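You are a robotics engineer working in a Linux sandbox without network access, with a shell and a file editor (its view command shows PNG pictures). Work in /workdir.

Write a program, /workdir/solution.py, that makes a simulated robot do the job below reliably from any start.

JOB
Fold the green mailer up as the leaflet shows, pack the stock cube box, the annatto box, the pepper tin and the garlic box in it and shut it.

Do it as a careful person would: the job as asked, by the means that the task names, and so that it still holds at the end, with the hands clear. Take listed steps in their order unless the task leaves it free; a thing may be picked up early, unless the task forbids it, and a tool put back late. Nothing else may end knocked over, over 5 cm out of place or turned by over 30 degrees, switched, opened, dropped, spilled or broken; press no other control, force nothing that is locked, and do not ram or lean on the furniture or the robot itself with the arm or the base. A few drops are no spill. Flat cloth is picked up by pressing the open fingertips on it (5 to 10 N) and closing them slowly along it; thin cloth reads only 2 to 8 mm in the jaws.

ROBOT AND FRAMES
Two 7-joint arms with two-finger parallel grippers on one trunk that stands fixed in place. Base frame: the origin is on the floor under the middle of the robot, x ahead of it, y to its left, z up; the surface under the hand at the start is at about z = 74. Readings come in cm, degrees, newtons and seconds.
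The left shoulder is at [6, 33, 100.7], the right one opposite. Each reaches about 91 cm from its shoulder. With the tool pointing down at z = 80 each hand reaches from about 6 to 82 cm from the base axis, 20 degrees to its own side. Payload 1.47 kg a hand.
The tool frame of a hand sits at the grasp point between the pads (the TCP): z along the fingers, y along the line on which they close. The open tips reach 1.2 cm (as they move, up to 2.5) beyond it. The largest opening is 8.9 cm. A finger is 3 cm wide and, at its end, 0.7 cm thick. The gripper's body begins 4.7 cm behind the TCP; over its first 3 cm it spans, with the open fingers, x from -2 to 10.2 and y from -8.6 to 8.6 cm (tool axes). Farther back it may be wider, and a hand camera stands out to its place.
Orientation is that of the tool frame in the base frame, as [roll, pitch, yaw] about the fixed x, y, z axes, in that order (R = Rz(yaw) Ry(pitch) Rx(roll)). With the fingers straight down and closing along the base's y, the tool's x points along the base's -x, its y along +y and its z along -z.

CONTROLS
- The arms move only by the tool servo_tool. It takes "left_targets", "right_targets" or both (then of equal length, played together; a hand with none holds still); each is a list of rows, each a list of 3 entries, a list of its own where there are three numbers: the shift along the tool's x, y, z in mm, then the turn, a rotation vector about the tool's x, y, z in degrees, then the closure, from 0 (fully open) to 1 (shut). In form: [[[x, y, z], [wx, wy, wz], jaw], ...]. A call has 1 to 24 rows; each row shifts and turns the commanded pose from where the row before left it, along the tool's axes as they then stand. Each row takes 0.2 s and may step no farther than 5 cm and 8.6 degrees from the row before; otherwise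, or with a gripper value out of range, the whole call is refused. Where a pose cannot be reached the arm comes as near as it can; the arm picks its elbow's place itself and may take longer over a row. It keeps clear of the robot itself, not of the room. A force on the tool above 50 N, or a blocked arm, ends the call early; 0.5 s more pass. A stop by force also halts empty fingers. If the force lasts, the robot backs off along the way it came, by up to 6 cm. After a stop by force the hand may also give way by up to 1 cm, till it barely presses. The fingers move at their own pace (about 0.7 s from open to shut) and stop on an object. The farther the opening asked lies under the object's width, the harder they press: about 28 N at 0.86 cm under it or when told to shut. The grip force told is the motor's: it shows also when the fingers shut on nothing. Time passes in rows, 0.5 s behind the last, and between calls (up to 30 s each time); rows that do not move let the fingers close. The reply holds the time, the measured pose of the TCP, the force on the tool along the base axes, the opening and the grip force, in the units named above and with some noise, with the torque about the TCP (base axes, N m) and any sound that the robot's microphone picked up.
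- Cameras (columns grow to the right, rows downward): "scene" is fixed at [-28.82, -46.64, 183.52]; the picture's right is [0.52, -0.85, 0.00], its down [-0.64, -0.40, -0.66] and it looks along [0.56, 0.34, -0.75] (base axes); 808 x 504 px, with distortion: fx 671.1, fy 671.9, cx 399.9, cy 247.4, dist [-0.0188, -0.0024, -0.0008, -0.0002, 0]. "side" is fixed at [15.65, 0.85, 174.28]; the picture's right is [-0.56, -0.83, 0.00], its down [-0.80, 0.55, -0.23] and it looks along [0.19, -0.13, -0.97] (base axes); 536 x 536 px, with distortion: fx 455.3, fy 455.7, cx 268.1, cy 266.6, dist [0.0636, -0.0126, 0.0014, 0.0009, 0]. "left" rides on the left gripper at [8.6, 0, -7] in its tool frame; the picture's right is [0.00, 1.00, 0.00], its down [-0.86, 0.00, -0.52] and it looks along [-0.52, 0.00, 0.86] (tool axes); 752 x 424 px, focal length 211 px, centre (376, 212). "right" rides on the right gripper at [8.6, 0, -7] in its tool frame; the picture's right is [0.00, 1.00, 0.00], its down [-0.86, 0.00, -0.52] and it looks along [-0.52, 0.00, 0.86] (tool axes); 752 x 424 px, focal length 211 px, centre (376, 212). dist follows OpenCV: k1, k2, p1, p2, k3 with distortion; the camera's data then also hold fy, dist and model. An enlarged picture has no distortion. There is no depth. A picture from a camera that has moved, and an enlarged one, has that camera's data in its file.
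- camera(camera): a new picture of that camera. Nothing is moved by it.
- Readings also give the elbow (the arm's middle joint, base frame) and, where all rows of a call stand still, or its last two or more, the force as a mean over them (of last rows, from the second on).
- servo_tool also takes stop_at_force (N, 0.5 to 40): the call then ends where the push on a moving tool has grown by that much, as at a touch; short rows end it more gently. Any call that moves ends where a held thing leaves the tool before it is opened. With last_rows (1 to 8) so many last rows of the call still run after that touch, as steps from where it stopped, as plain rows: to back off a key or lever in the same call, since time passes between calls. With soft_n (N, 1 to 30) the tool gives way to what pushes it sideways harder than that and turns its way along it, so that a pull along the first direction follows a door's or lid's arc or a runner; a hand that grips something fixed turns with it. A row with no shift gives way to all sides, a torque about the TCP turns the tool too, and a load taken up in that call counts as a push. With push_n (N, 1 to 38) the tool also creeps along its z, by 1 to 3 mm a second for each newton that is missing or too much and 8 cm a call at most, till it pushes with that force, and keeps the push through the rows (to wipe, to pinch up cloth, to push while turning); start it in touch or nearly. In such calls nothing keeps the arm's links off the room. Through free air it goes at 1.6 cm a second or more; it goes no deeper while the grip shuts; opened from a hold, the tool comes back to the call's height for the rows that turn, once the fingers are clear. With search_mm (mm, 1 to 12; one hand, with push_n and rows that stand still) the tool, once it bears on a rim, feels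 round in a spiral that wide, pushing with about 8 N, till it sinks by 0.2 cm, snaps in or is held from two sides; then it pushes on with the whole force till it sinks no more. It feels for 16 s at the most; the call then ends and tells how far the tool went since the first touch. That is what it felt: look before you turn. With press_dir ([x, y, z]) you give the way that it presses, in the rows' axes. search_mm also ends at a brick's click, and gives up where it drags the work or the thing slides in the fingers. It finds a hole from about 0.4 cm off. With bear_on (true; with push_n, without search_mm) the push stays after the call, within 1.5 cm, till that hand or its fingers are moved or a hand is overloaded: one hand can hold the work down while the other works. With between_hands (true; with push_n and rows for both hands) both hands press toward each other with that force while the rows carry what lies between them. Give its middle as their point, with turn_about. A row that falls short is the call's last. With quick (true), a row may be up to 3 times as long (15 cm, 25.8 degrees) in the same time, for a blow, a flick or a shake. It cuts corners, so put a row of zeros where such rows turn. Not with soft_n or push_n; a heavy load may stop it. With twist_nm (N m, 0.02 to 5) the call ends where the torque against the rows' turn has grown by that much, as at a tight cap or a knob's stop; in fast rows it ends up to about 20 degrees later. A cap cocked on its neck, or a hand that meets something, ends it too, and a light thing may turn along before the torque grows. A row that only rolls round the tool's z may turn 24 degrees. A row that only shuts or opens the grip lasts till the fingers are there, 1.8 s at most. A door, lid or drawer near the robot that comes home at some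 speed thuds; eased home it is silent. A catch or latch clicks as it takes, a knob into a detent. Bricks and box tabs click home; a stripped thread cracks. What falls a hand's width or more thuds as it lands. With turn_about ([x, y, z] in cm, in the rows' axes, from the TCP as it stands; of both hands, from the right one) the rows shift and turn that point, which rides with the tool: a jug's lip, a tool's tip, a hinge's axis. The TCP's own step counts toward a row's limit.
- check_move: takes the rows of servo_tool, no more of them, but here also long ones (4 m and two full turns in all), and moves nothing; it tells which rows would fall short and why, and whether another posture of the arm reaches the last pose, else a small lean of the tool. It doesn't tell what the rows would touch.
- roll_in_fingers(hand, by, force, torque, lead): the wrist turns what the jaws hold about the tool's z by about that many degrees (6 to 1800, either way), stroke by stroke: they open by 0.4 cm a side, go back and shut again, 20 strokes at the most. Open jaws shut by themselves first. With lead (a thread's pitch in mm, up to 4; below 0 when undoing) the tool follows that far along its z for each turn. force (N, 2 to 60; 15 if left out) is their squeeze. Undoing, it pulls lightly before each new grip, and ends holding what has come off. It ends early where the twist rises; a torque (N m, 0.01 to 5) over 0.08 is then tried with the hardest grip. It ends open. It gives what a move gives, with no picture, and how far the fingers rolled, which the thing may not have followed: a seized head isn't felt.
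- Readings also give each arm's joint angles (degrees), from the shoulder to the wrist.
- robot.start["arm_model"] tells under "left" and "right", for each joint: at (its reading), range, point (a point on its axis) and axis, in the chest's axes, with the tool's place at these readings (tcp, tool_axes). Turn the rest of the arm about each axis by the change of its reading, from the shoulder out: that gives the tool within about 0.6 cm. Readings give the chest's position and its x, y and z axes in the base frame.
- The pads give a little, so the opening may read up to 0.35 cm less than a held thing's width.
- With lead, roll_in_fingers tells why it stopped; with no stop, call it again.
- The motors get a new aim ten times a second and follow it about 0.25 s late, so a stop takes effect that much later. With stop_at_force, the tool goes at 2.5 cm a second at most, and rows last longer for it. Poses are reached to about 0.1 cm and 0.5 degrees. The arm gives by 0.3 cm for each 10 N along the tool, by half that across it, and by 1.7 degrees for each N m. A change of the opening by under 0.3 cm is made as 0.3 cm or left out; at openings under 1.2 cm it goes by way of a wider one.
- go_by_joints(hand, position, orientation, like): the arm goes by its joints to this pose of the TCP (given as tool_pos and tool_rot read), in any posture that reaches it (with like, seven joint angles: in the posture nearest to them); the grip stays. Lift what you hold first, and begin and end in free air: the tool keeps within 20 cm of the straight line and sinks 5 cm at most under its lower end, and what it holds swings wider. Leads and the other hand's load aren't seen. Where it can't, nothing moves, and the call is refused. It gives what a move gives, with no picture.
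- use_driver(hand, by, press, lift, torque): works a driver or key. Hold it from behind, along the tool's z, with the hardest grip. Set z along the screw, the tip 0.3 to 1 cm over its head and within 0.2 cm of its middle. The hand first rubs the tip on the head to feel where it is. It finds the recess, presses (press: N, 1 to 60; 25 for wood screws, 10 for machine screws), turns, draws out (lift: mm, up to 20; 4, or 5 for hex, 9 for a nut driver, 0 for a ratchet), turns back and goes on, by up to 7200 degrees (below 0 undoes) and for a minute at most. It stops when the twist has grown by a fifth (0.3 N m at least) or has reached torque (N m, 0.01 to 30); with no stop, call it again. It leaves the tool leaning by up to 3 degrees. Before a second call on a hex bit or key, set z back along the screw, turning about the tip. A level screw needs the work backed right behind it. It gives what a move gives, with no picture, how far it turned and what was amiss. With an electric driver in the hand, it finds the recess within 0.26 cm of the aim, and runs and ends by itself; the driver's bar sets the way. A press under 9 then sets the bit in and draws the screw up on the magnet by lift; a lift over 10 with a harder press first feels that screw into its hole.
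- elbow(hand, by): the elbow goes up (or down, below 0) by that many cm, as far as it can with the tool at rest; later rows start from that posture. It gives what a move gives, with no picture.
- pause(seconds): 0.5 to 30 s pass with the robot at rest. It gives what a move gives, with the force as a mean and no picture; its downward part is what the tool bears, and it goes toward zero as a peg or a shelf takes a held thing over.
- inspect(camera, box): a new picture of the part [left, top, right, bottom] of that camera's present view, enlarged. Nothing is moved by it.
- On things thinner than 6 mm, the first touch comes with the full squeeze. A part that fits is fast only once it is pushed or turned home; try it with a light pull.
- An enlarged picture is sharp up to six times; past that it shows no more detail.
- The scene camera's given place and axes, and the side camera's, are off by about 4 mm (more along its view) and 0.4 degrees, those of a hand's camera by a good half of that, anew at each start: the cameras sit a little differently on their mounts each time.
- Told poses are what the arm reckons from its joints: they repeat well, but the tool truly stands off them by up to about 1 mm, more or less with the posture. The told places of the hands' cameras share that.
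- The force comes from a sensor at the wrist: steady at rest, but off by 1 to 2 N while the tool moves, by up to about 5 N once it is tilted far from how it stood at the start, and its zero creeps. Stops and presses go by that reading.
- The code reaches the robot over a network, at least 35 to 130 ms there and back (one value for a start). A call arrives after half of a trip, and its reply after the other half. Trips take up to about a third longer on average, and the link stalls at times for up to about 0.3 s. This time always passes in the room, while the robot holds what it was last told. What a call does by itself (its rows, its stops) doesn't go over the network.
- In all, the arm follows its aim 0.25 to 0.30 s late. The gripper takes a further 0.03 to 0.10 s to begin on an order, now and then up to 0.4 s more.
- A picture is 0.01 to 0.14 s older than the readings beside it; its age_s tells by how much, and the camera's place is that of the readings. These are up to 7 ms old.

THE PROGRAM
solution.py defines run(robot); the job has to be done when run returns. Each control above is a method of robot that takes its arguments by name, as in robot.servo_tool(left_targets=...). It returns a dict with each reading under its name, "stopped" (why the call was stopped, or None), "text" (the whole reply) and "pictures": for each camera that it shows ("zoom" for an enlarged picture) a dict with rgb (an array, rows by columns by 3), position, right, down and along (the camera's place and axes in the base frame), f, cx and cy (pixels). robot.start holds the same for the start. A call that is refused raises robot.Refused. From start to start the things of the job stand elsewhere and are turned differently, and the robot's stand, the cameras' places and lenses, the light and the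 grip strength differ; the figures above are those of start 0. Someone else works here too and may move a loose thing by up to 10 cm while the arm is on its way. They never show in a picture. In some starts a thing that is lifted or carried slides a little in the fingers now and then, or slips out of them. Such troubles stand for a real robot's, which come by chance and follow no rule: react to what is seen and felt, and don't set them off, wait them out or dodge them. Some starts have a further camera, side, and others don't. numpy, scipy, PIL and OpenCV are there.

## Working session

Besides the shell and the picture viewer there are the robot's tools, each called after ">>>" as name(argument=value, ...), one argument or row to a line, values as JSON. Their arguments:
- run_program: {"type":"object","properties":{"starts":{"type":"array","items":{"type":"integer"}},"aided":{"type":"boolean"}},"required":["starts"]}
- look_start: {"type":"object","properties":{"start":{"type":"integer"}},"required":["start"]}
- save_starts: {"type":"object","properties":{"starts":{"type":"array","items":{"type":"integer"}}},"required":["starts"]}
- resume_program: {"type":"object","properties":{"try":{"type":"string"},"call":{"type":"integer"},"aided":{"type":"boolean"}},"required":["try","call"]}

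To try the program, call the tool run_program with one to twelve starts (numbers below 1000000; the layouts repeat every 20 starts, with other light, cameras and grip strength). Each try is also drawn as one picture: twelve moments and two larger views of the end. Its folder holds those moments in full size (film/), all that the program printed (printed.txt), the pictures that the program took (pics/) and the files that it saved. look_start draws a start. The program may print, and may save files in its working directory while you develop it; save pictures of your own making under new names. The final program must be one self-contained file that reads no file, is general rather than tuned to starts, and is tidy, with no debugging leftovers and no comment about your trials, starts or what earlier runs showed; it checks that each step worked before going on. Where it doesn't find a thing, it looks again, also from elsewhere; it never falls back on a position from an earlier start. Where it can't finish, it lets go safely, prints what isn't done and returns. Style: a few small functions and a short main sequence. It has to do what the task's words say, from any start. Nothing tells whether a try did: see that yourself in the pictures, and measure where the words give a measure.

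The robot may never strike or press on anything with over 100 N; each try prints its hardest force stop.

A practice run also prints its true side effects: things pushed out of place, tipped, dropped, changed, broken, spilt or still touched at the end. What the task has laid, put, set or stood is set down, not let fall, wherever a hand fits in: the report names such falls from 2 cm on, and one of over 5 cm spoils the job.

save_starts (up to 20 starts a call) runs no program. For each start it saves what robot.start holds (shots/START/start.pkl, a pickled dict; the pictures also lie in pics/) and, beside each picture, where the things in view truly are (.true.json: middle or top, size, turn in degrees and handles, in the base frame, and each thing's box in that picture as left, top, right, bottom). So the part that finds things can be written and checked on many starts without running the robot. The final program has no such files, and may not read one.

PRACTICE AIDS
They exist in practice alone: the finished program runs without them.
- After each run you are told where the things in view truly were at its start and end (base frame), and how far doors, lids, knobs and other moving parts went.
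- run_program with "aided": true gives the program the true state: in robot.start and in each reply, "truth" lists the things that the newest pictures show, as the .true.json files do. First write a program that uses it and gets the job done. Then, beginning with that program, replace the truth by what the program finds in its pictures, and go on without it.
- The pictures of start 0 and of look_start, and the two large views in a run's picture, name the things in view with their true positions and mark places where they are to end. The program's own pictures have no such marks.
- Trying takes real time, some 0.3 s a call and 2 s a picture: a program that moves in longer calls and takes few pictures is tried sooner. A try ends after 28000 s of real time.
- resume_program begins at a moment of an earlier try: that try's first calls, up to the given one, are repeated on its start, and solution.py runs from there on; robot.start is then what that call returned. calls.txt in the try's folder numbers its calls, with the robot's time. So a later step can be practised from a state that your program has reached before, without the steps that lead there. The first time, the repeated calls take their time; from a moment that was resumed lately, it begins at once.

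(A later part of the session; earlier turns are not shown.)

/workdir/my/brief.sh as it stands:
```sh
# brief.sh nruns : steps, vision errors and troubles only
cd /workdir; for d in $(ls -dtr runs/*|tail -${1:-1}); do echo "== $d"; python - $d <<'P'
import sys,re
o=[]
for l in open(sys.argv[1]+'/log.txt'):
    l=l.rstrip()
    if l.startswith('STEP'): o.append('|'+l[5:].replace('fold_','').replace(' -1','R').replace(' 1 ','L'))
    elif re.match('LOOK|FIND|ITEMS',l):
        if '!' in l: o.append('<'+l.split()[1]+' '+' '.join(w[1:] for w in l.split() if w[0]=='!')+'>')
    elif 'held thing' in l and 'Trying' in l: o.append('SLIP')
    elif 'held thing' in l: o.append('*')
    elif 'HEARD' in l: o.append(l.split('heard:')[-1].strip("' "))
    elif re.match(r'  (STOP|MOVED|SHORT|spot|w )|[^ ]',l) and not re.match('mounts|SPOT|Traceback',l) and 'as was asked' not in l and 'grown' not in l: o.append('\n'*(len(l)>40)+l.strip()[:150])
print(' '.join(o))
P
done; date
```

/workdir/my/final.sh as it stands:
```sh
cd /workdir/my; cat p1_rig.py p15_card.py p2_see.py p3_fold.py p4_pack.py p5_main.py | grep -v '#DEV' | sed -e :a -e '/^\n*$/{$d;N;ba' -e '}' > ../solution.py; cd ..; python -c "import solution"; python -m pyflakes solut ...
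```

```bash
cd /workdir; sh my/brief.sh 8 | cut -c1-1500; sh my/final.sh
```

```text
== runs/074_start111
|35 crease_walls |94 set_back * |136 shift_mailer 22 11 |167 earR front <191 heading-1.2> |191 earR back |205 nudge back * |242 earLfront * |278 earLback |292 roll_side 1 w 0.94 click, click |317 roll_sideR * w 0.94 click, click <364 y+0.3> |364 wingR <377 y+0.3> |377 wing 1 <423 x+0.3> |423 put_in stock cube box 3 <443 x+0.3> set 0.7 |458 put_in annatto box -3 set 0.7 <493 x+0.3> |493 put_in pepper tin -3 <513 x+0.3> set 2.4 <528 x+0.3> |528 put_in garlic box 3 <548 x+0.3> set 2.3 |563 lower_lid |581 crease_tuck <592 y+0.3 lid+3.1> <609 x-0.3 lid+4.1> |609 tuck_in * DONE
== runs/074_start100
|32 crease_walls |88 set_back * |129 shift_mailer 22 11 |160 earR front |184 earR back |198 nudge back * |235 earLfront * |271 earLback |285 roll_side 1 w 0.92 click, click |310 roll_sideR w 0.92 click, click |356 wingR |369 wing 1 <390 x+0.3> <403 x+0.4 y-0.3> <415 x+0.3> |415 put_in stock cube box 3 <424 x+0.3> <437 x+0.3> <457 x+0.3 y-0.3> set 0.8 |472 put_in annatto box -3 
MOVED 478 annatto box [47.1, -29.1, 75.8] [48.9, -26.7, 75.8] 
Trying again: the annatto box is not where it was |492 put_in annatto box -3 <512 x+0.3> set 0.7 |527 put_in pepper tin -3 <547 x+0.3> set 2.4 |562 put_in garlic box 3 <582 x+0.2> set 2.5 <597 x+0.2> |597 lower_lid |615 crease_tuck |644 tuck_in * DONE
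== runs/074_start118
|35 crease_walls |95 set_back * |137 shift_mailer 22 11 |167 earR front |191 earR back |205 nudge back * |242 earLfront * |278 earLback |292 roll_side 1 w 0.92 click, click <317 x+0.3> |317 roll_sideR w 0.95 click, click <363 lid+3.6> |363 wingR <376 y+0.4> |376 wing 1 <397 x+0.3> <410 x+0.3> |422 put_in stock cube box 3 spot stock c 0.45 [-0.1 -0.3] 0 <444 x+0.3> set 0.8 |459 put_in annatto box -3 <479 x+0.3> set 0.7 |494 put_in pepper tin -3 <514 x+0.3> set 2.4 |529 put_in garlic box 3 <549 x+0.2> set 2.5 |564 lower_lid 
MOVED 569 stock cube box [44.3, 25.2, 75.1] [43.4, 25.0, 75.1] 
MOVED 569 annatto box [45.5, 19.3, 75.1] [44.7, 19.0, 75.1] 
MOVED 569 garlic box [44.3, 25.3, 76.8] [43.4, 25.1, 76.8] <582 lid+3.1> |582 crease_tuck <593 lid+3.2> <610 lid+3.7 tuck-4.1> |610 tuck_in * DONE
== runs/074_start114
|33 crease_walls |92 set_back * |134 shift_mailer 22 11 |165 earR front <189 Rfe+4.1> |189 earR back |203 nudge back * |240 earLfront * |276 earLback |290 roll_side 1 w 0.92 click, click |315 roll_sideR * w 0.92 click, click <362 y+0.3> |362 wingR <375 y+0.3> |375 wing 1 |421 put_in stock cube box 3 spot stock c 0.45 [-0.4  0.2] -1 set 0.7 |481 put_in annatto box -3 set 0.7 |516 put_in pepper tin -3 set 2.4 |551 put_in garlic box 3 set 2.4 |586 lower_lid |604 crease_tuck <615 lid+3.1> <632 lid+3.2 tuck-4.5> |632 tuck_in * <665 tuck+14.9> DONE
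== runs/074_start116
|33 crease_walls |93 set_back * |134 shift_mailer 22 11 |165 earR front |189 earR back |203 nudge back * |240 earLfront * |276 earLback |290 roll_side 1 w 0.93 click, click |315 roll_sideR w 0.96 click, click <361 y+0.3> |361 wingR <374 y+0.3> |374 wing 1 <395 y-0.3> <408 y-0.3> |420 put_in stock cube box 3 <429 y-0.3> set 0.8 |477 put_in annatto box -3 set 0.7 |512 put_in pepper tin -3 set 2.4 |547 put_in garlic box 3 set 2.4 |582 lower_lid |600 crease_tuck |628 tuck_in * DONE
== runs/074_start112
|32 crease_walls |88 set_back * |129 shift_mailer 22 11 |182 earR front |206 earR back |220 nudge back * |257 earLfront * |293 earLback |307 roll_side 1 w 0.93 click, click |332 roll_sideR w 0.93 click, click |378 wingR <391 y+0.3> |391 wing 1 |437 put_in stock cube box 3 set 0.7 |494 put_in annatto box -3 set 0.7 |529 put_in pepper tin -3 set 2.4 |564 put_in garlic box 3 set 2.4 |599 lower_lid |617 crease_tuck <646 lid+3.4> |646 tuck_in * <679 lid+3.4 tuck+9.9> DONE
== runs/074_start115
|33 crease_walls |92 set_back * |133 shift_mailer 22 11 |186 earR front |210 earR back |224 nudge back * |261 earLfront * |297 earLback |311 roll_side 1 w 0.92 click, click |336 roll_sideR w 0.97 click, click <382 y+0.3> |382 wingR <395 y+0.3> |395 wing 1 |441 put_in stock cube box 3 set 0.8 |498 put_in annatto box -3 set 1.0 |533 put_in pepper tin -3 spot pepper  0.45 [-0.2  0.1] -1 set 2.4 |570 put_in garlic box 3 set 2.4 |605 lower_lid 
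MOVED 610 stock cube box [39.2, 25.7, 75.1] [38.4, 25.5, 75.1] 
MOVED 610 annatto box [41.3, 20.2, 75.1] [40.4, 19.9, 75.1] 
MOVED 610 garlic box [39.2, 25.8, 76.8] [38.4, 25.5, 76.8] <623 lid+3.4> |623 crease_tuck <634 x-0.3 y+0.3 lid+3.5> <651 lid+4.3 tuck-4.5> |651 tuck_in * <684 tuck+9.9> DONE
== runs/074_start107
|33 crease_walls * |98 set_back * |139 shift_mailer 22 11 |169 earR front |193 earR back |207 nudge back * |243 earLfront * |279 earLback |293 roll_side 1 w 0.92 click, click |318 roll_sideR * w 1.19 click, click <365 y+0.3> |365 wingR <378 y+0.3> |378 wing 1 <399 heading+1.4> |424 put_in stock cube box 3 set 0.7 |481 put_in annatto box -3 set 0.7 |516 put_in pepper tin -3 set 2.4 |551 put_in garlic box 3 set 3.2 |586 lower_lid |604 crease_tuck <615 x-0.3> <633 x-0.3> |633 tuck_in * <666 lid+3.1 tuck+10.1> DONE
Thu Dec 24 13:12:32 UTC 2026
1258 solution.py
102ebaf38244d2ffa09da842acdcbfe7  solution.py
```

```bash
cd /workdir; for d in runs/074_*; do echo $d $(sed -n '/tuck_in/,/held/p' $d/log.txt | grep '^  \[' | sed 's/^  \[[^]]*\]/|/; s/Fl\[[^]]*\]//; s/M \[.*//; s/tuck=/T/; s/lid=/L/; s/Fr\[ *\(-*[0-9]*\)[^]]*\]/F\1/'); done; grep -h '^set' runs/06[78]_*/log.txt runs/07[04]_*/log.txt | sort | uniq -c | tr '\n' ' '; echo; sed -n '/put_in garlic/,/lower_lid/p' runs/074_start107/log.txt; sed -n '536,542p;571,577p' runs/074_start107/calls.txt | tr '\n' ';'; grep -l '^set \(1\.[0-9]\|3\.\|2\.[7-9]\|4\.\)' runs/06[78]_*/log.txt runs/07[04]_*/log.txt
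```

```text
runs/074_start100 | L58 | T63 L63 | T80 F-4 | T101 L59 F-5 | T123 F-5 | L65 F-4 | T111 L74 F-3 | T102
runs/074_start107 | L59 | T61 L63 | T76 F-4 | T96 L60 F-5 | T121 F-6 | L65 F-4 | T108 L74 F-3 | T102
runs/074_start111 | T56 L60 Lt=82 | T65 L62 | T81 F-3 | T101 L57 F-5 | T122 F-5 | L63 F-4 | T110 L72 F-3 | T103
runs/074_start112 | L59 | T63 L62 | T78 F-3 | T100 L59 F-5 | T124 F-6 | L64 F-4 | T111 L73 F-3 | T102
runs/074_start114 | L59 | T67 L61 | T85 F-3 | T105 L56 F-4 | T126 F-5 | T124 L62 F-3 | T114 L71 F-3 | T103
runs/074_start115 | L59 | T65 L62 | T81 F-3 | T103 L57 F-5 | T126 F-5 | T123 L62 F-3 | T113 L72 F-3 | T103
runs/074_start116 | T56 L59 | T65 L62 | T80 F-3 | T100 L58 F-4 | T123 F-5 | T121 L63 F-4 | T112 L72 F-3 | T103
runs/074_start118 | L59 | T67 L61 | T84 F-3 | T104 L57 F-5 | T125 F-5 | L63 F-4 | T113 L72 F-3 | T103
      1 set 0.6      23 set 0.7      21 set 0.8       3 set 0.9       1 set 1.0       2 set 1.1       1 set 1.2       2 set 1.3       2 set 2.3      25 set 2.4      18 set 2.5       3 set 2.6       2 set 2.8       2 set 2.9       1 set 3.1       1 set 3.2 
STEP 551 put_in garlic box 3
SPOT [34.8  7.2] 5 -> [34.9  7. ] 6 [-26.  29.] [-33. -37.]
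   grip 3.4 1.4
LOOK 571 [34.9  7. ] 6 lid=0
set 3.2
LOOK 586 [34.8  7.2] 5 lid=0
STEP 586 lower_lid
536 1114.6 s camera;537 1115.8 s servo_tool;538 1119.4 s servo_tool;539 1122.2 s servo_tool;540 1123.8 s servo_tool;541 1125.8 s servo_tool;542 1127.4 s servo_tool;571 1173.4 s camera;572 1174.6 s servo_tool;573 1178.6 s servo_tool;574 1180.8 s servo_tool;575 1182.5 s servo_tool;576 1184.5 s servo_tool;577 1186.3 s servo_tool;runs/067_start21/log.txt
runs/067_start22/log.txt
runs/068_start32/log.txt
runs/068_start35/log.txt
runs/068_start36/log.txt
runs/070_start113/log.txt
runs/074_start107/log.txt
runs/074_start115/log.txt
```

>>> run_program(
  starts=[120,121,122,123,124,125,126,127,128,129],
)

```text
start 120: the program ran to its end; ended at 1363 s after 661 calls; force stops 0; side effects: none; picture: runs/075_start120/film.png
truly, at the start (base frame, cm): green mailer middle [34.1, 6.5, 74.1], turned -96.0 degrees; stock cube box middle [48.9, -22.3, 75.8], turned 162.0 degrees; green mailer inside top [34.5, 6.5, 74.3], turned -96.0 degrees; annatto box middle [47.1, -29.1, 75.8], turned 154.0 degrees; pepper tin middle [43.8, -35.4, 75.8], turned 161.0 degrees; garlic box middle [42.0, -42.2, 75.8], turned 156.0 degrees; green mailer right lid wing middle [49.4, -5.4, 74.1], turned to 0.0 degrees (shut 90.0, open 0.0); green mailer right back ear middle [41.0, -5.6, 74.1], turned to 0.0 degrees (shut 90.0, open 0.0); green mailer lid middle [50.4, 4.8, 74.1], turned to -0.0 degrees (shut 90.0, open 0.0); green mailer back wall middle [42.4, 5.7, 74.1], turned to -0.0 degrees (shut 90.0, open 0.0); green mailer tuck flap middle [58.2, 4.0, 74.1], turned to -0.0 degrees (shut 90.0, open 0.0); green mailer right outer wall middle [32.8, -5.6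, 74.1], turned to -0.0 degrees (shut 90.0, open 0.0); green mailer right wall top middle [32.5, -8.9, 74.1], turned to 0.0 degrees (shut 90.0, open 0.0); green mailer left lid wing middle [51.6, 15.1, 74.1], turned to 0.0 degrees (shut 90.0, open 0.0); green mailer right inner wall middle [32.1, -12.0, 74.1], turned to 0.0 degrees (shut 90.0, open 0.0); green mailer left back ear middle [43.4, 17.0, 74.1], turned to 0.0 degrees (shut 90.0, open 0.0)
truly, at the end (base frame, cm): green mailer middle [36.8, 10.8, 74.1], turned -82.0 degrees; stock cube box middle [36.8, 13.5, 75.1], turned -172.0 degrees; green mailer inside top [37.1, 10.9, 74.3], turned -82.0 degrees; annatto box middle [37.5, 7.6, 75.1], turned -172.0 degrees; pepper tin middle [38.1, 7.8, 76.8], turned -172.0 degrees; garlic box middle [36.3, 13.5, 76.8], turned 8.0 degrees; green mailer left wall top middle [35.4, 19.7, 80.0], turned to 81.1 degrees (shut 90.0, open 0.0); green mailer left lid wing middle [35.5, 18.8, 77.8], turned to 93.4 degrees (shut 90.0, open 0.0); green mailer left outer wall middle [35.4, 20.1, 77.1], turned to 89.6 degrees (shut 90.0, open 0.0); green mailer right wall top middle [38.1, 1.9, 80.0], turned to 83.4 degrees (shut 90.0, open 0.0); green mailer left inner wall middle [35.5, 19.3, 77.2], turned to 98.1 degrees (shut 90.0, open 0.0); green mailer left front ear middle [32.4, 19.3, 77.0], turned to 89.5 degrees (shut 90.0, open 0.0); green mailer left back ear middle [38.4, 20.2, 76.9], turned to 89.5 degrees (shut 90.0, open 0.0); green mailer right front ear middle [35.0, 1.4, 77.0], turned to 89.5 degrees (shut 90.0, open 0.0); green mailer right lid wing middle [37.9, 2.9, 77.8], turned to 96.5 degrees (shut 90.0, open 0.0); green mailer right outer wall middle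 [38.1, 1.6, 77.1], turned to 89.6 degrees (shut 90.0, open 0.0)
truly, parts that move: green mailer right lid wing turns from 90 (shut) to 0 (open) degrees: 0 at the start, 0 to 162.5 on the way, 96.5 at the end; green mailer right back ear turns from 90 (shut) to 0 (open) degrees: 0 at the start, -22.8 to 151.4 on the way, 89.5 at the end; green mailer lid turns from 90 (shut) to 0 (open) degrees: -0 at the start, -7.5 to 89 on the way, 88.9 at the end; green mailer back wall turns from 90 (shut) to 0 (open) degrees: -0 at the start, -0.1 to 146 on the way, 91.3 at the end; green mailer tuck flap turns from 90 (shut) to 0 (open) degrees: -0 at the start, -0 to 124.4 on the way, 90.7 at the end; green mailer right outer wall turns from 90 (shut) to 0 (open) degrees: -0 at the start, -0 to 90.4 on the way, 89.6 at the end; green mailer right wall top turns from 90 (shut) to 0 (open) degrees: 0 at the start, -0.4 to 99.2 on the way, 83.4 at the end; green mailer left lid wing turns from 90 (shut) to 0 (open) degrees: 0 at the start, 0 to 157.7 on the way, 93.4 at the end
The mailer is folded, packed and shut.

start 121: the program ran to its end; ended at 1376 s after 658 calls; force stops 0; side effects: none; picture: runs/075_start121/film.png
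truly, at the start (base frame, cm): green mailer middle [31.7, 15.5, 74.1], turned -80.0 degrees; stock cube box middle [37.3, -19.4, 75.8], turned -75.0 degrees; green mailer inside top [32.1, 15.5, 74.3], turned -80.0 degrees; annatto box middle [43.9, -17.2, 75.8], turned -82.0 degrees; pepper tin middle [50.9, -16.5, 75.8], turned -76.0 degrees; garlic box middle [57.6, -14.3, 75.8], turned -80.0 degrees; seasoning board middle [48.1, -16.7, 75.6], turned -78.0 degrees; green mailer right inner wall middle [35.1, -2.9, 74.1], turned to 0.0 degrees (shut 90.0, open 0.0); green mailer right back ear middle [41.8, 5.8, 74.1], turned to 0.0 degrees (shut 90.0, open 0.0); green mailer right wall top middle [34.6, 0.2, 74.1], turned to 0.0 degrees (shut 90.0, open 0.0); green mailer right outer wall middle [34.0, 3.4, 74.1], turned to -0.0 degrees (shut 90.0, open 0.0); green mailer back wall middle [39.9, 17.0, 74.1], turned to -0.0 degrees (shut 90.0, open 0.0); green mailer right lid wing middle [49.8, 8.3, 74.1], turned to 0.0 degrees (shut 90.0, open 0.0); green mailer lid middle [47.9, 18.4, 74.1], turned to -0.0 degrees (shut 90.0, open 0.0); green mailer right front ear middle [25.8, 2.8, 74.1], turned to -0.0 degrees (shut 90.0, open 0.0); green mailer front wall middle [23.6, 14.0, 74.1], turned to 0.0 degrees (shut 90.0, open 0.0)
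truly, at the end (base frame, cm): green mailer middle [33.3, 16.3, 74.1], turned -75.0 degrees; stock cube box middle [32.5, 18.9, 75.1], turned 16.0 degrees; green mailer inside top [33.7, 16.4, 74.3], turned -75.0 degrees; annatto box middle [34.2, 13.1, 75.1], turned 15.0 degrees; pepper tin middle [33.9, 13.1, 76.8], turned 16.0 degrees; garlic box middle [32.6, 19.1, 76.8], turned -164.0 degrees; green mailer left wall top middle [31.0, 25.0, 80.0], turned to 84.0 degrees (shut 90.0, open 0.0); green mailer right wall top middle [35.6, 7.5, 80.0], turned to 83.0 degrees (shut 90.0, open 0.0); green mailer left lid wing middle [31.2, 24.0, 77.7], turned to 94.1 degrees (shut 90.0, open 0.0); green mailer left outer wall middle [30.9, 25.3, 77.1], turned to 89.5 degrees (shut 90.0, open 0.0); green mailer left back ear middle [33.8, 25.7, 76.9], turned to 89.5 degrees (shut 90.0, open 0.0); green mailer left inner wall middle [31.1, 24.6, 77.2], turned to 95.3 degrees (shut 90.0, open 0.0); green mailer left front ear middle [28.0, 24.2, 77.0], turned to 89.5 degrees (shut 90.0, open 0.0); green mailer right front ear middle [32.7, 6.8, 77.0], turned to 89.5 degrees (shut 90.0, open 0.0); green mailer right lid wing middle [35.4, 8.4, 77.7], turned to 91.9 degrees (shut 90.0, open 0.0); green mailer right outer wall middle [35.7, 7.2, 77.1], turned to 89.6 degrees (shut 90.0, open 0.0)
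truly, parts that move: green mailer right inner wall turns from 90 (shut) to 0 (open) degrees: 0 at the start, 0 to 108.9 on the way, 96.3 at the end; green mailer right back ear turns from 90 (shut) to 0 (open) degrees: 0 at the start, -20.7 to 151.6 on the way, 89.5 at the end; green mailer right wall top turns from 90 (shut) to 0 (open) degrees: 0 at the start, -0.4 to 99 on the way, 83 at the end; green mailer right outer wall turns from 90 (shut) to 0 (open) degrees: -0 at the start, -0 to 90.4 on the way, 89.6 at the end; green mailer back wall turns from 90 (shut) to 0 (open) degrees: -0 at the start, -0.1 to 145.2 on the way, 91.3 at the end; green mailer right lid wing turns from 90 (shut) to 0 (open) degrees: 0 at the start, 0 to 155 on the way, 91.9 at the end; green mailer lid turns from 90 (shut) to 0 (open) degrees: -0 at the start, -6.9 to 90.2 on the way, 90.1 at the end; green mailer right front ear turns from 90 (shut) to 0 (open) degrees: -0 at the start, -6.8 to 153.4 on the way, 89.5 at the end
The mailer is folded, packed and shut.

start 122: the program ran to its end; ended at 1362 s after 661 calls; force stops 0; side effects: none; picture: runs/075_start122/film.png
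truly, at the start (base frame, cm): green mailer middle [34.2, 19.3, 74.1], turned -113.0 degrees; stock cube box middle [34.1, -14.6, 75.8], turned -110.0 degrees; green mailer inside top [34.5, 19.1, 74.3], turned -113.0 degrees; annatto box middle [40.8, -16.6, 75.8], turned -117.0 degrees; pepper tin middle [46.9, -20.2, 75.8], turned -111.0 degrees; garlic box middle [53.6, -22.2, 75.8], turned -115.0 degrees; seasoning board middle [44.5, -18.7, 75.6], turned -113.0 degrees; green mailer back wall middle [41.8, 16.1, 74.1], turned to -0.0 degrees (shut 90.0, open 0.0); green mailer lid middle [49.3, 12.9, 74.1], turned to -0.0 degrees (shut 90.0, open 0.0); green mailer left back ear middle [46.1, 26.6, 74.1], turned to 0.0 degrees (shut 90.0, open 0.0); green mailer right back ear middle [37.3, 5.6, 74.1], turned to 0.0 degrees (shut 90.0, open 0.0); green mailer left lid wing middle [53.4, 22.4, 74.1], turned to 0.0 degrees (shut 90.0, open 0.0); green mailer right lid wing middle [45.4, 3.4, 74.1], turned to 0.0 degrees (shut 90.0, open 0.0); green mailer tuck flap middle [56.5, 9.9, 74.1], turned to -0.0 degrees (shut 90.0, open 0.0); green mailer left outer wall middle [38.9, 30.6, 74.1], turned to -0.0 degrees (shut 90.0, open 0.0); green mailer right outer wall middle [29.4, 8.0, 74.1], turned to -0.0 degrees (shut 90.0, open 0.0)
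truly, at the end (base frame, cm): green mailer middle [36.8, 17.4, 74.1], turned -76.0 degrees; stock cube box middle [36.8, 20.4, 75.1], turned 15.0 degrees; green mailer inside top [37.2, 17.5, 74.3], turned -76.0 degrees; annatto box middle [37.9, 14.7, 75.1], turned 15.0 degrees; pepper tin middle [37.5, 14.7, 76.8], turned 15.0 degrees; garlic box middle [36.0, 20.5, 76.8], turned 15.0 degrees; green mailer left wall top middle [34.6, 26.2, 80.0], turned to 84.0 degrees (shut 90.0, open 0.0); green mailer right wall top middle [39.1, 8.7, 80.0], turned to 83.1 degrees (shut 90.0, open 0.0); green mailer left lid wing middle [34.8, 25.2, 77.7], turned to 95.6 degrees (shut 90.0, open 0.0); green mailer left outer wall middle [34.5, 26.5, 77.1], turned to 89.5 degrees (shut 90.0, open 0.0); green mailer left inner wall middle [34.7, 25.8, 77.2], turned to 95.2 degrees (shut 90.0, open 0.0); green mailer left front ear middle [31.6, 25.4, 77.0], turned to 89.5 degrees (shut 90.0, open 0.0); green mailer left back ear middle [37.5, 26.9, 76.9], turned to 89.5 degrees (shut 90.0, open 0.0); green mailer right front ear middle [36.1, 7.9, 77.0], turned to 89.5 degrees (shut 90.0, open 0.0); green mailer right lid wing middle [38.9, 9.5, 77.7], turned to 91.8 degrees (shut 90.0, open 0.0); green mailer right outer wall middle [39.2, 8.4, 77.1], turned to 89.6 degrees (shut 90.0, open 0.0)
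truly, parts that move: green mailer back wall turns from 90 (shut) to 0 (open) degrees: -0 at the start, -0 to 145.9 on the way, 91.3 at the end; green mailer lid turns from 90 (shut) to 0 (open) degrees: -0 at the start, -6.3 to 89.8 on the way, 89.7 at the end; green mailer left back ear turns from 90 (shut) to 0 (open) degrees: 0 at the start, -9.9 to 153.9 on the way, 89.5 at the end; green mailer right back ear turns from 90 (shut) to 0 (open) degrees: 0 at the start, -22.7 to 152.1 on the way, 89.5 at the end; green mailer left lid wing turns from 90 (shut) to 0 (open) degrees: 0 at the start, 0 to 161.9 on the way, 95.6 at the end; green mailer right lid wing turns from 90 (shut) to 0 (open) degrees: 0 at the start, 0 to 154.8 on the way, 91.8 at the end; green mailer tuck flap turns from 90 (shut) to 0 (open) degrees: -0 at the start, -0 to 122.1 on the way, 89.9 at the end; green mailer left outer wall turns from 90 (shut) to 0 (open) degrees: -0 at the start, -0 to 90.3 on the way, 89.5 at the end
The mailer is folded, packed and shut.

start 123: the program ran to its end; ended at 1455 s after 700 calls; force stops 0; side effects: none; picture: runs/075_start123/film.png
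truly, at the start (base frame, cm): green mailer middle [36.6, 24.4, 74.1], turned -100.0 degrees; stock cube box middle [62.3, -10.6, 75.8], turned 130.0 degrees; green mailer inside top [37.0, 24.3, 74.3], turned -100.0 degrees; annatto box middle [57.1, -15.4, 75.8], turned 123.0 degrees; pepper tin middle [51.0, -18.9, 75.8], turned 129.0 degrees; garlic box middle [45.9, -23.7, 75.8], turned 125.0 degrees; green mailer lid middle [52.7, 21.5, 74.1], turned to -0.0 degrees (shut 90.0, open 0.0); green mailer back wall middle [44.7, 22.9, 74.1], turned to -0.0 degrees (shut 90.0, open 0.0); green mailer right lid wing middle [51.0, 11.3, 74.1], turned to 0.0 degrees (shut 90.0, open 0.0); green mailer right back ear middle [42.6, 11.8, 74.1], turned to 0.0 degrees (shut 90.0, open 0.0); green mailer tuck flap middle [60.4, 20.1, 74.1], turned to -0.0 degrees (shut 90.0, open 0.0); green mailer left lid wing middle [54.6, 31.6, 74.1], turned to 0.0 degrees (shut 90.0, open 0.0); green mailer right outer wall middle [34.4, 12.3, 74.1], turned to -0.0 degrees (shut 90.0, open 0.0); green mailer left back ear middle [46.6, 34.1, 74.1], turned to 0.0 degrees (shut 90.0, open 0.0); green mailer right wall top middle [33.8, 9.1, 74.1], turned to 0.0 degrees (shut 90.0, open 0.0); green mailer right inner wall middle [33.3, 6.0, 74.1], turned to 0.0 degrees (shut 90.0, open 0.0)
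truly, at the end (base frame, cm): green mailer middle [39.1, 22.3, 74.1], turned -69.0 degrees; stock cube box middle [38.9, 25.2, 75.1], turned -159.0 degrees; green mailer inside top [39.5, 22.4, 74.3], turned -69.0 degrees; annatto box middle [41.1, 19.3, 75.1], turned -159.0 degrees; pepper tin middle [41.4, 19.4, 76.8], turned -158.0 degrees; garlic box middle [38.6, 24.8, 76.8], turned -159.0 degrees; green mailer left wall top middle [35.9, 30.7, 80.0], turned to 79.1 degrees (shut 90.0, open 0.0); green mailer right wall top middle [42.3, 13.9, 80.0], turned to 83.6 degrees (shut 90.0, open 0.0); green mailer left lid wing middle [36.3, 29.8, 77.8], turned to 94.2 degrees (shut 90.0, open 0.0); green mailer left outer wall middle [35.8, 31.1, 77.1], turned to 89.6 degrees (shut 90.0, open 0.0); green mailer left inner wall middle [36.1, 30.4, 77.2], turned to 100.1 degrees (shut 90.0, open 0.0); green mailer left front ear middle [33.1, 29.7, 77.0], turned to 89.5 degrees (shut 90.0, open 0.0); green mailer left back ear middle [38.7, 31.8, 76.9], turned to 89.5 degrees (shut 90.0, open 0.0); green mailer right front ear middle [39.4, 12.8, 77.0], turned to 89.5 degrees (shut 90.0, open 0.0); green mailer right lid wing middle [42.0, 14.7, 77.8], turned to 91.8 degrees (shut 90.0, open 0.0); green mailer right outer wall middle [42.4, 13.5, 77.1], turned to 89.6 degrees (shut 90.0, open 0.0)
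truly, parts that move: green mailer lid turns from 90 (shut) to 0 (open) degrees: -0 at the start, -6.8 to 89.6 on the way, 89.6 at the end; green mailer back wall turns from 90 (shut) to 0 (open) degrees: -0 at the start, -0.1 to 145.3 on the way, 91.3 at the end; green mailer right lid wing turns from 90 (shut) to 0 (open) degrees: 0 at the start, 0 to 155 on the way, 91.8 at the end; green mailer right back ear turns from 90 (shut) to 0 (open) degrees: 0 at the start, -20.9 to 151.9 on the way, 89.5 at the end; green mailer tuck flap turns from 90 (shut) to 0 (open) degrees: -0 at the start, -0 to 128.5 on the way, 90 at the end; green mailer left lid wing turns from 90 (shut) to 0 (open) degrees: 0 at the start, 0 to 159 on the way, 94.2 at the end; green mailer right outer wall turns from 90 (shut) to 0 (open) degrees: -0 at the start, -0 to 90.4 on the way, 89.6 at the end; green mailer left back ear turns from 90 (shut) to 0 (open) degrees: 0 at the start, -8.8 to 157.4 on the way, 89.5 at the end
Trying again: the annatto box is not where it was
The mailer is folded, packed and shut.

start 124: the program ran to its end; ended at 1409 s after 702 calls; force stops 0; side effects: none; picture: runs/075_start124/film.png
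truly, at the start (base frame, cm): green mailer middle [33.3, 2.8, 74.1], turned -80.0 degrees; stock cube box middle [29.0, -36.2, 75.8], turned -58.0 degrees; green mailer inside top [33.7, 2.9, 74.3], turned -80.0 degrees; annatto box middle [34.7, -32.1, 75.8], turned -65.0 degrees; pepper tin middle [41.2, -29.3, 75.8], turned -59.0 degrees; garlic box middle [46.9, -25.2, 75.8], turned -63.0 degrees; green mailer right lid wing middle [51.3, -4.5, 74.1], turned to 0.0 degrees (shut 90.0, open 0.0); green mailer lid middle [49.5, 5.6, 74.1], turned to -0.0 degrees (shut 90.0, open 0.0); green mailer right back ear middle [43.2, -7.0, 74.1], turned to 0.0 degrees (shut 90.0, open 0.0); green mailer back wall middle [41.5, 4.3, 74.1], turned to -0.0 degrees (shut 90.0, open 0.0); green mailer tuck flap middle [57.1, 7.0, 74.1], turned to -0.0 degrees (shut 90.0, open 0.0); green mailer left lid wing middle [47.8, 15.8, 74.1], turned to 0.0 degrees (shut 90.0, open 0.0); green mailer right outer wall middle [35.3, -9.2, 74.1], turned to -0.0 degrees (shut 90.0, open 0.0); green mailer right wall top middle [35.9, -12.4, 74.1], turned to 0.0 degrees (shut 90.0, open 0.0); seasoning board middle [38.6, -30.4, 75.6], turned -61.0 degrees; green mailer left back ear middle [39.4, 15.4, 74.1], turned to 0.0 degrees (shut 90.0, open 0.0)
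truly, at the end (base frame, cm): green mailer middle [35.9, 9.9, 74.1], turned -81.0 degrees; stock cube box middle [35.7, 12.8, 75.1], turned -171.0 degrees; green mailer inside top [36.3, 10.0, 74.3], turned -81.0 degrees; annatto box middle [36.7, 7.0, 75.1], turned 9.0 degrees; pepper tin middle [37.2, 7.0, 76.8], turned 9.0 degrees; garlic box middle [36.1, 13.0, 76.8], turned 8.0 degrees; green mailer left wall top middle [34.5, 18.8, 80.0], turned to 79.4 degrees (shut 90.0, open 0.0); green mailer left lid wing middle [34.7, 17.9, 77.8], turned to 94.8 degrees (shut 90.0, open 0.0); green mailer left outer wall middle [34.5, 19.2, 77.1], turned to 89.6 degrees (shut 90.0, open 0.0); green mailer left inner wall middle [34.6, 18.5, 77.2], turned to 99.8 degrees (shut 90.0, open 0.0); green mailer right wall top middle [37.3, 1.0, 80.0], turned to 86.3 degrees (shut 90.0, open 0.0); green mailer left front ear middle [31.5, 18.4, 77.0], turned to 89.5 degrees (shut 90.0, open 0.0); green mailer left back ear middle [37.4, 19.3, 76.9], turned to 89.5 degrees (shut 90.0, open 0.0); green mailer right front ear middle [34.2, 0.5, 77.0], turned to 89.5 degrees (shut 90.0, open 0.0); green mailer right lid wing middle [37.1, 2.0, 77.8], turned to 93.7 degrees (shut 90.0, open 0.0); green mailer right outer wall middle [37.3, 0.7, 77.1], turned to 89.5 degrees (shut 90.0, open 0.0)
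truly, parts that move: green mailer right lid wing turns from 90 (shut) to 0 (open) degrees: 0 at the start, 0 to 158 on the way, 93.7 at the end; green mailer lid turns from 90 (shut) to 0 (open) degrees: -0 at the start, -7 to 89.4 on the way, 89.4 at the end; green mailer right back ear turns from 90 (shut) to 0 (open) degrees: 0 at the start, -21.3 to 151.2 on the way, 89.5 at the end; green mailer back wall turns from 90 (shut) to 0 (open) degrees: -0 at the start, -0.1 to 145.4 on the way, 91.3 at the end; green mailer tuck flap turns from 90 (shut) to 0 (open) degrees: -0 at the start, -0 to 123.7 on the way, 90.2 at the end; green mailer left lid wing turns from 90 (shut) to 0 (open) degrees: 0 at the start, 0 to 160 on the way, 94.8 at the end; green mailer right outer wall turns from 90 (shut) to 0 (open) degrees: -0 at the start, -0 to 90.4 on the way, 89.5 at the end; green mailer right wall top turns from 90 (shut) to 0 (open) degrees: 0 at the start, -0.5 to 99.2 on the way, 86.3 at the end
Trying again: the annatto box does not sit in the hand
Trying again: the annatto box is not where it was
The mailer is folded, packed and shut.

start 125: the program ran to its end; ended at 1418 s after 699 calls; force stops 0; side effects: none; picture: runs/075_start125/film.png
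truly, at the start (base frame, cm): green mailer middle [33.3, 14.6, 74.1], turned -93.0 degrees; stock cube box middle [43.3, -11.4, 75.8], turned -152.0 degrees; green mailer inside top [33.7, 14.5, 74.3], turned -93.0 degrees; annatto box middle [47.0, -17.4, 75.8], turned -159.0 degrees; pepper tin middle [49.2, -24.1, 75.8], turned -153.0 degrees; garlic box middle [52.9, -30.1, 75.8], turned -157.0 degrees; green mailer lid middle [49.8, 13.6, 74.1], turned to -0.0 degrees (shut 90.0, open 0.0); green mailer back wall middle [41.6, 14.1, 74.1], turned to -0.0 degrees (shut 90.0, open 0.0); seasoning board middle [48.4, -21.4, 75.6], turned -155.0 degrees; green mailer right lid wing middle [49.2, 3.3, 74.1], turned to 0.0 degrees (shut 90.0, open 0.0); green mailer tuck flap middle [57.5, 13.2, 74.1], turned to -0.0 degrees (shut 90.0, open 0.0); green mailer left lid wing middle [50.4, 23.9, 74.1], turned to 0.0 degrees (shut 90.0, open 0.0); green mailer right back ear middle [40.8, 2.7, 74.1], turned to 0.0 degrees (shut 90.0, open 0.0); green mailer left back ear middle [42.1, 25.4, 74.1], turned to 0.0 degrees (shut 90.0, open 0.0); green mailer right outer wall middle [32.6, 2.3, 74.1], turned to -0.0 degrees (shut 90.0, open 0.0); green mailer left outer wall middle [34.0, 26.8, 74.1], turned to -0.0 degrees (shut 90.0, open 0.0)
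truly, at the end (base frame, cm): green mailer middle [36.1, 22.7, 74.1], turned -69.0 degrees; stock cube box middle [35.6, 25.3, 75.1], turned 21.0 degrees; green mailer inside top [36.4, 22.8, 74.3], turned -69.0 degrees; annatto box middle [37.7, 19.8, 75.1], turned 21.0 degrees; pepper tin middle [37.8, 19.8, 76.8], turned 21.0 degrees; garlic box middle [35.3, 25.4, 76.8], turned 21.0 degrees; green mailer left wall top middle [32.8, 31.1, 80.0], turned to 80.0 degrees (shut 90.0, open 0.0); green mailer right wall top middle [39.3, 14.2, 80.0], turned to 82.3 degrees (shut 90.0, open 0.0); green mailer left lid wing middle [33.2, 30.2, 77.8], turned to 93.5 degrees (shut 90.0, open 0.0); green mailer left outer wall middle [32.7, 31.4, 77.1], turned to 89.6 degrees (shut 90.0, open 0.0); green mailer left inner wall middle [33.0, 30.7, 77.2], turned to 99.2 degrees (shut 90.0, open 0.0); green mailer left back ear middle [35.6, 32.1, 76.9], turned to 89.5 degrees (shut 90.0, open 0.0); green mailer left front ear middle [30.0, 30.0, 77.0], turned to 89.5 degrees (shut 90.0, open 0.0); green mailer right front ear middle [36.4, 13.2, 77.0], turned to 89.5 degrees (shut 90.0, open 0.0); green mailer right lid wing middle [38.9, 15.1, 77.8], turned to 93.3 degrees (shut 90.0, open 0.0); green mailer right outer wall middle [39.4, 13.9, 77.1], turned to 89.6 degrees (shut 90.0, open 0.0)
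truly, parts that move: green mailer lid turns from 90 (shut) to 0 (open) degrees: -0 at the start, -6.6 to 88.9 on the way, 88.9 at the end; green mailer back wall turns from 90 (shut) to 0 (open) degrees: -0 at the start, -0.1 to 145.3 on the way, 91.3 at the end; green mailer right lid wing turns from 90 (shut) to 0 (open) degrees: 0 at the start, 0 to 157.4 on the way, 93.3 at the end; green mailer tuck flap turns from 90 (shut) to 0 (open) degrees: -0 at the start, -0 to 125.1 on the way, 90.7 at the end; green mailer left lid wing turns from 90 (shut) to 0 (open) degrees: 0 at the start, 0 to 157.9 on the way, 93.5 at the end; green mailer right back ear turns from 90 (shut) to 0 (open) degrees: 0 at the start, -21 to 152 on the way, 89.5 at the end; green mailer left back ear turns from 90 (shut) to 0 (open) degrees: 0 at the start, -8.9 to 154.3 on the way, 89.5 at the end; green mailer right outer wall turns from 90 (shut) to 0 (open) degrees: -0 at the start, -0 to 90.4 on the way, 89.6 at the end
Trying again: the garlic box does not sit in the hand
Trying again: the garlic box is not where it was
The mailer is folded, packed and shut.

start 126: the program ran to its end; ended at 1372 s after 661 calls; force stops 0; side effects: none; picture: runs/075_start126/film.png
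truly, at the start (base frame, cm): green mailer middle [34.9, 15.5, 74.1], turned -74.0 degrees; stock cube box middle [34.7, -19.9, 75.8], turned -130.0 degrees; green mailer inside top [35.3, 15.6, 74.3], turned -74.0 degrees; annatto box middle [40.3, -24.1, 75.8], turned -137.0 degrees; pepper tin middle [44.9, -29.5, 75.8], turned -131.0 degrees; garlic box middle [50.6, -33.6, 75.8], turned -135.0 degrees; seasoning board middle [43.1, -27.3, 75.6], turned -133.0 degrees; green mailer right back ear middle [45.9, 6.9, 74.1], turned to 0.0 degrees (shut 90.0, open 0.0); green mailer back wall middle [42.9, 17.8, 74.1], turned to -0.0 degrees (shut 90.0, open 0.0); green mailer right lid wing middle [53.7, 10.2, 74.1], turned to 0.0 degrees (shut 90.0, open 0.0); green mailer lid middle [50.7, 20.1, 74.1], turned to -0.0 degrees (shut 90.0, open 0.0); green mailer right outer wall middle [38.4, 3.7, 74.1], turned to -0.0 degrees (shut 90.0, open 0.0); green mailer right wall top middle [39.3, 0.6, 74.1], turned to 0.0 degrees (shut 90.0, open 0.0); green mailer right inner wall middle [40.2, -2.4, 74.1], turned to 0.0 degrees (shut 90.0, open 0.0); green mailer tuck flap middle [58.2, 22.3, 74.1], turned to -0.0 degrees (shut 90.0, open 0.0); green mailer right front ear middle [30.3, 2.3, 74.1], turned to -0.0 degrees (shut 90.0, open 0.0)
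truly, at the end (base frame, cm): green mailer middle [37.8, 13.7, 74.1], turned -78.0 degrees; stock cube box middle [37.9, 16.6, 75.1], turned 12.0 degrees; green mailer inside top [38.2, 13.8, 74.3], turned -78.0 degrees; annatto box middle [38.4, 10.5, 75.1], turned 11.0 degrees; pepper tin middle [38.7, 10.8, 76.8], turned 12.0 degrees; garlic box middle [37.5, 16.6, 76.8], turned 12.0 degrees; green mailer left wall top middle [36.0, 22.5, 80.0], turned to 78.8 degrees (shut 90.0, open 0.0); green mailer right wall top middle [39.6, 4.8, 80.0], turned to 81.4 degrees (shut 90.0, open 0.0); green mailer left lid wing middle [36.2, 21.5, 77.7], turned to 94.8 degrees (shut 90.0, open 0.0); green mailer left outer wall middle [35.9, 22.8, 77.1], turned to 89.6 degrees (shut 90.0, open 0.0); green mailer left inner wall middle [36.0, 22.1, 77.2], turned to 100.3 degrees (shut 90.0, open 0.0); green mailer left front ear middle [33.0, 21.9, 77.0], turned to 89.5 degrees (shut 90.0, open 0.0); green mailer left back ear middle [38.9, 23.1, 76.9], turned to 89.5 degrees (shut 90.0, open 0.0); green mailer right front ear middle [36.6, 4.2, 77.0], turned to 89.5 degrees (shut 90.0, open 0.0); green mailer right lid wing middle [39.4, 5.7, 77.7], turned to 92.7 degrees (shut 90.0, open 0.0); green mailer right outer wall middle [39.7, 4.5, 77.1], turned to 89.6 degrees (shut 90.0, open 0.0)
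truly, parts that move: green mailer right back ear turns from 90 (shut) to 0 (open) degrees: 0 at the start, -20.9 to 150.9 on the way, 89.5 at the end; green mailer back wall turns from 90 (shut) to 0 (open) degrees: -0 at the start, -0.1 to 145.3 on the way, 91.3 at the end; green mailer right lid wing turns from 90 (shut) to 0 (open) degrees: 0 at the start, 0 to 156.5 on the way, 92.7 at the end; green mailer lid turns from 90 (shut) to 0 (open) degrees: -0 at the start, -7 to 89.9 on the way, 89.9 at the end; green mailer right outer wall turns from 90 (shut) to 0 (open) degrees: -0 at the start, -0 to 90.4 on the way, 89.6 at the end; green mailer right wall top turns from 90 (shut) to 0 (open) degrees: 0 at the start, -0.4 to 99 on the way, 81.4 at the end; green mailer right inner wall turns from 90 (shut) to 0 (open) degrees: 0 at the start, 0 to 109.4 on the way, 97.8 at the end; green mailer tuck flap turns from 90 (shut) to 0 (open) degrees: -0 at the start, -0 to 125.8 on the way, 89.7 at the end
The mailer is folded, packed and shut.

start 127: the program ran to its end; ended at 1556 s after 745 calls; force stops 0; side effects: none; picture: runs/075_start127/film.png
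truly, at the start (base frame, cm): green mailer middle [35.0, 20.9, 74.1], turned -98.0 degrees; stock cube box middle [60.5, -0.8, 75.8], turned 166.0 degrees; green mailer inside top [35.4, 20.9, 74.3], turned -98.0 degrees; annatto box middle [59.2, -7.8, 75.8], turned 159.0 degrees; pepper tin middle [56.4, -14.2, 75.8], turned 165.0 degrees; garlic box middle [55.2, -21.2, 75.8], turned 161.0 degrees; green mailer lid middle [51.3, 18.6, 74.1], turned to -0.0 degrees (shut 90.0, open 0.0); green mailer back wall middle [43.2, 19.7, 74.1], turned to -0.0 degrees (shut 90.0, open 0.0); green mailer left lid wing middle [52.8, 28.8, 74.1], turned to 0.0 degrees (shut 90.0, open 0.0); green mailer tuck flap middle [59.0, 17.5, 74.1], turned to -0.0 degrees (shut 90.0, open 0.0); green mailer left back ear middle [44.7, 31.0, 74.1], turned to 0.0 degrees (shut 90.0, open 0.0); green mailer right lid wing middle [49.9, 8.4, 74.1], turned to 0.0 degrees (shut 90.0, open 0.0); green mailer right back ear middle [41.5, 8.5, 74.1], turned to 0.0 degrees (shut 90.0, open 0.0); green mailer left outer wall middle [36.8, 33.1, 74.1], turned to -0.0 degrees (shut 90.0, open 0.0); seasoning board middle [57.6, -11.7, 75.6], turned 163.0 degrees; green mailer right outer wall middle [33.3, 8.8, 74.1], turned to -0.0 degrees (shut 90.0, open 0.0)
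truly, at the end (base frame, cm): green mailer middle [34.8, 6.1, 74.1], turned -85.0 degrees; stock cube box middle [34.9, 8.9, 75.1], turned -175.0 degrees; green mailer inside top [35.2, 6.2, 74.3], turned -85.0 degrees; annatto box middle [35.9, 2.9, 75.1], turned -175.0 degrees; garlic box middle [35.0, 9.0, 76.8], turned -174.0 degrees; green mailer left wall top middle [33.9, 15.1, 80.0], turned to 80.4 degrees (shut 90.0, open 0.0); green mailer left lid wing middle [34.0, 14.1, 77.7], turned to 94.9 degrees (shut 90.0, open 0.0); green mailer left outer wall middle [33.9, 15.5, 77.1], turned to 89.6 degrees (shut 90.0, open 0.0); green mailer left inner wall middle [34.0, 14.7, 77.2], turned to 98.8 degrees (shut 90.0, open 0.0); green mailer left front ear middle [30.9, 14.8, 77.0], turned to 89.5 degrees (shut 90.0, open 0.0); green mailer right wall top middle [35.6, -2.8, 80.0], turned to 87.7 degrees (shut 90.0, open 0.0); green mailer left back ear middle [36.9, 15.4, 76.9], turned to 89.5 degrees (shut 90.0, open 0.0); green mailer right front ear middle [32.5, -3.1, 77.0], turned to 89.5 degrees (shut 90.0, open 0.0); green mailer right lid wing middle [35.5, -1.9, 77.7], turned to 94.1 degrees (shut 90.0, open 0.0); green mailer right outer wall middle [35.6, -3.2, 77.1], turned to 89.5 degrees (shut 90.0, open 0.0); green mailer lid middle [34.8, 6.1, 79.8], turned to 89.9 degrees (shut 90.0, open 0.0)
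truly, parts that move: green mailer lid turns from 90 (shut) to 0 (open) degrees: -0 at the start, -7.1 to 89.9 on the way, 89.9 at the end; green mailer back wall turns from 90 (shut) to 0 (open) degrees: -0 at the start, -0.1 to 145 on the way, 91.3 at the end; green mailer left lid wing turns from 90 (shut) to 0 (open) degrees: 0 at the start, 0 to 160.1 on the way, 94.9 at the end; green mailer tuck flap turns from 90 (shut) to 0 (open) degrees: -0 at the start, -0 to 128.4 on the way, 89.7 at the end; green mailer left back ear turns from 90 (shut) to 0 (open) degrees: 0 at the start, -8.3 to 155.8 on the way, 89.5 at the end; green mailer right lid wing turns from 90 (shut) to 0 (open) degrees: 0 at the start, 0 to 158.6 on the way, 94.1 at the end; green mailer right back ear turns from 90 (shut) to 0 (open) degrees: 0 at the start, -20.2 to 151.8 on the way, 89.5 at the end; green mailer left outer wall turns from 90 (shut) to 0 (open) degrees: -0 at the start, -0.1 to 90.6 on the way, 89.6 at the end
Trying again: stopped in row 14 (right hand): the held thing left the tool; the commanded pose is now the measured one
Trying again: stopped in row 4 (right hand): the held thing left the tool; the commanded pose is now the measured one
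The mailer is folded, packed and shut.

start 128: the program ran to its end; ended at 1402 s after 687 calls; force stops 0; side effects: none; picture: runs/075_start128/film.png
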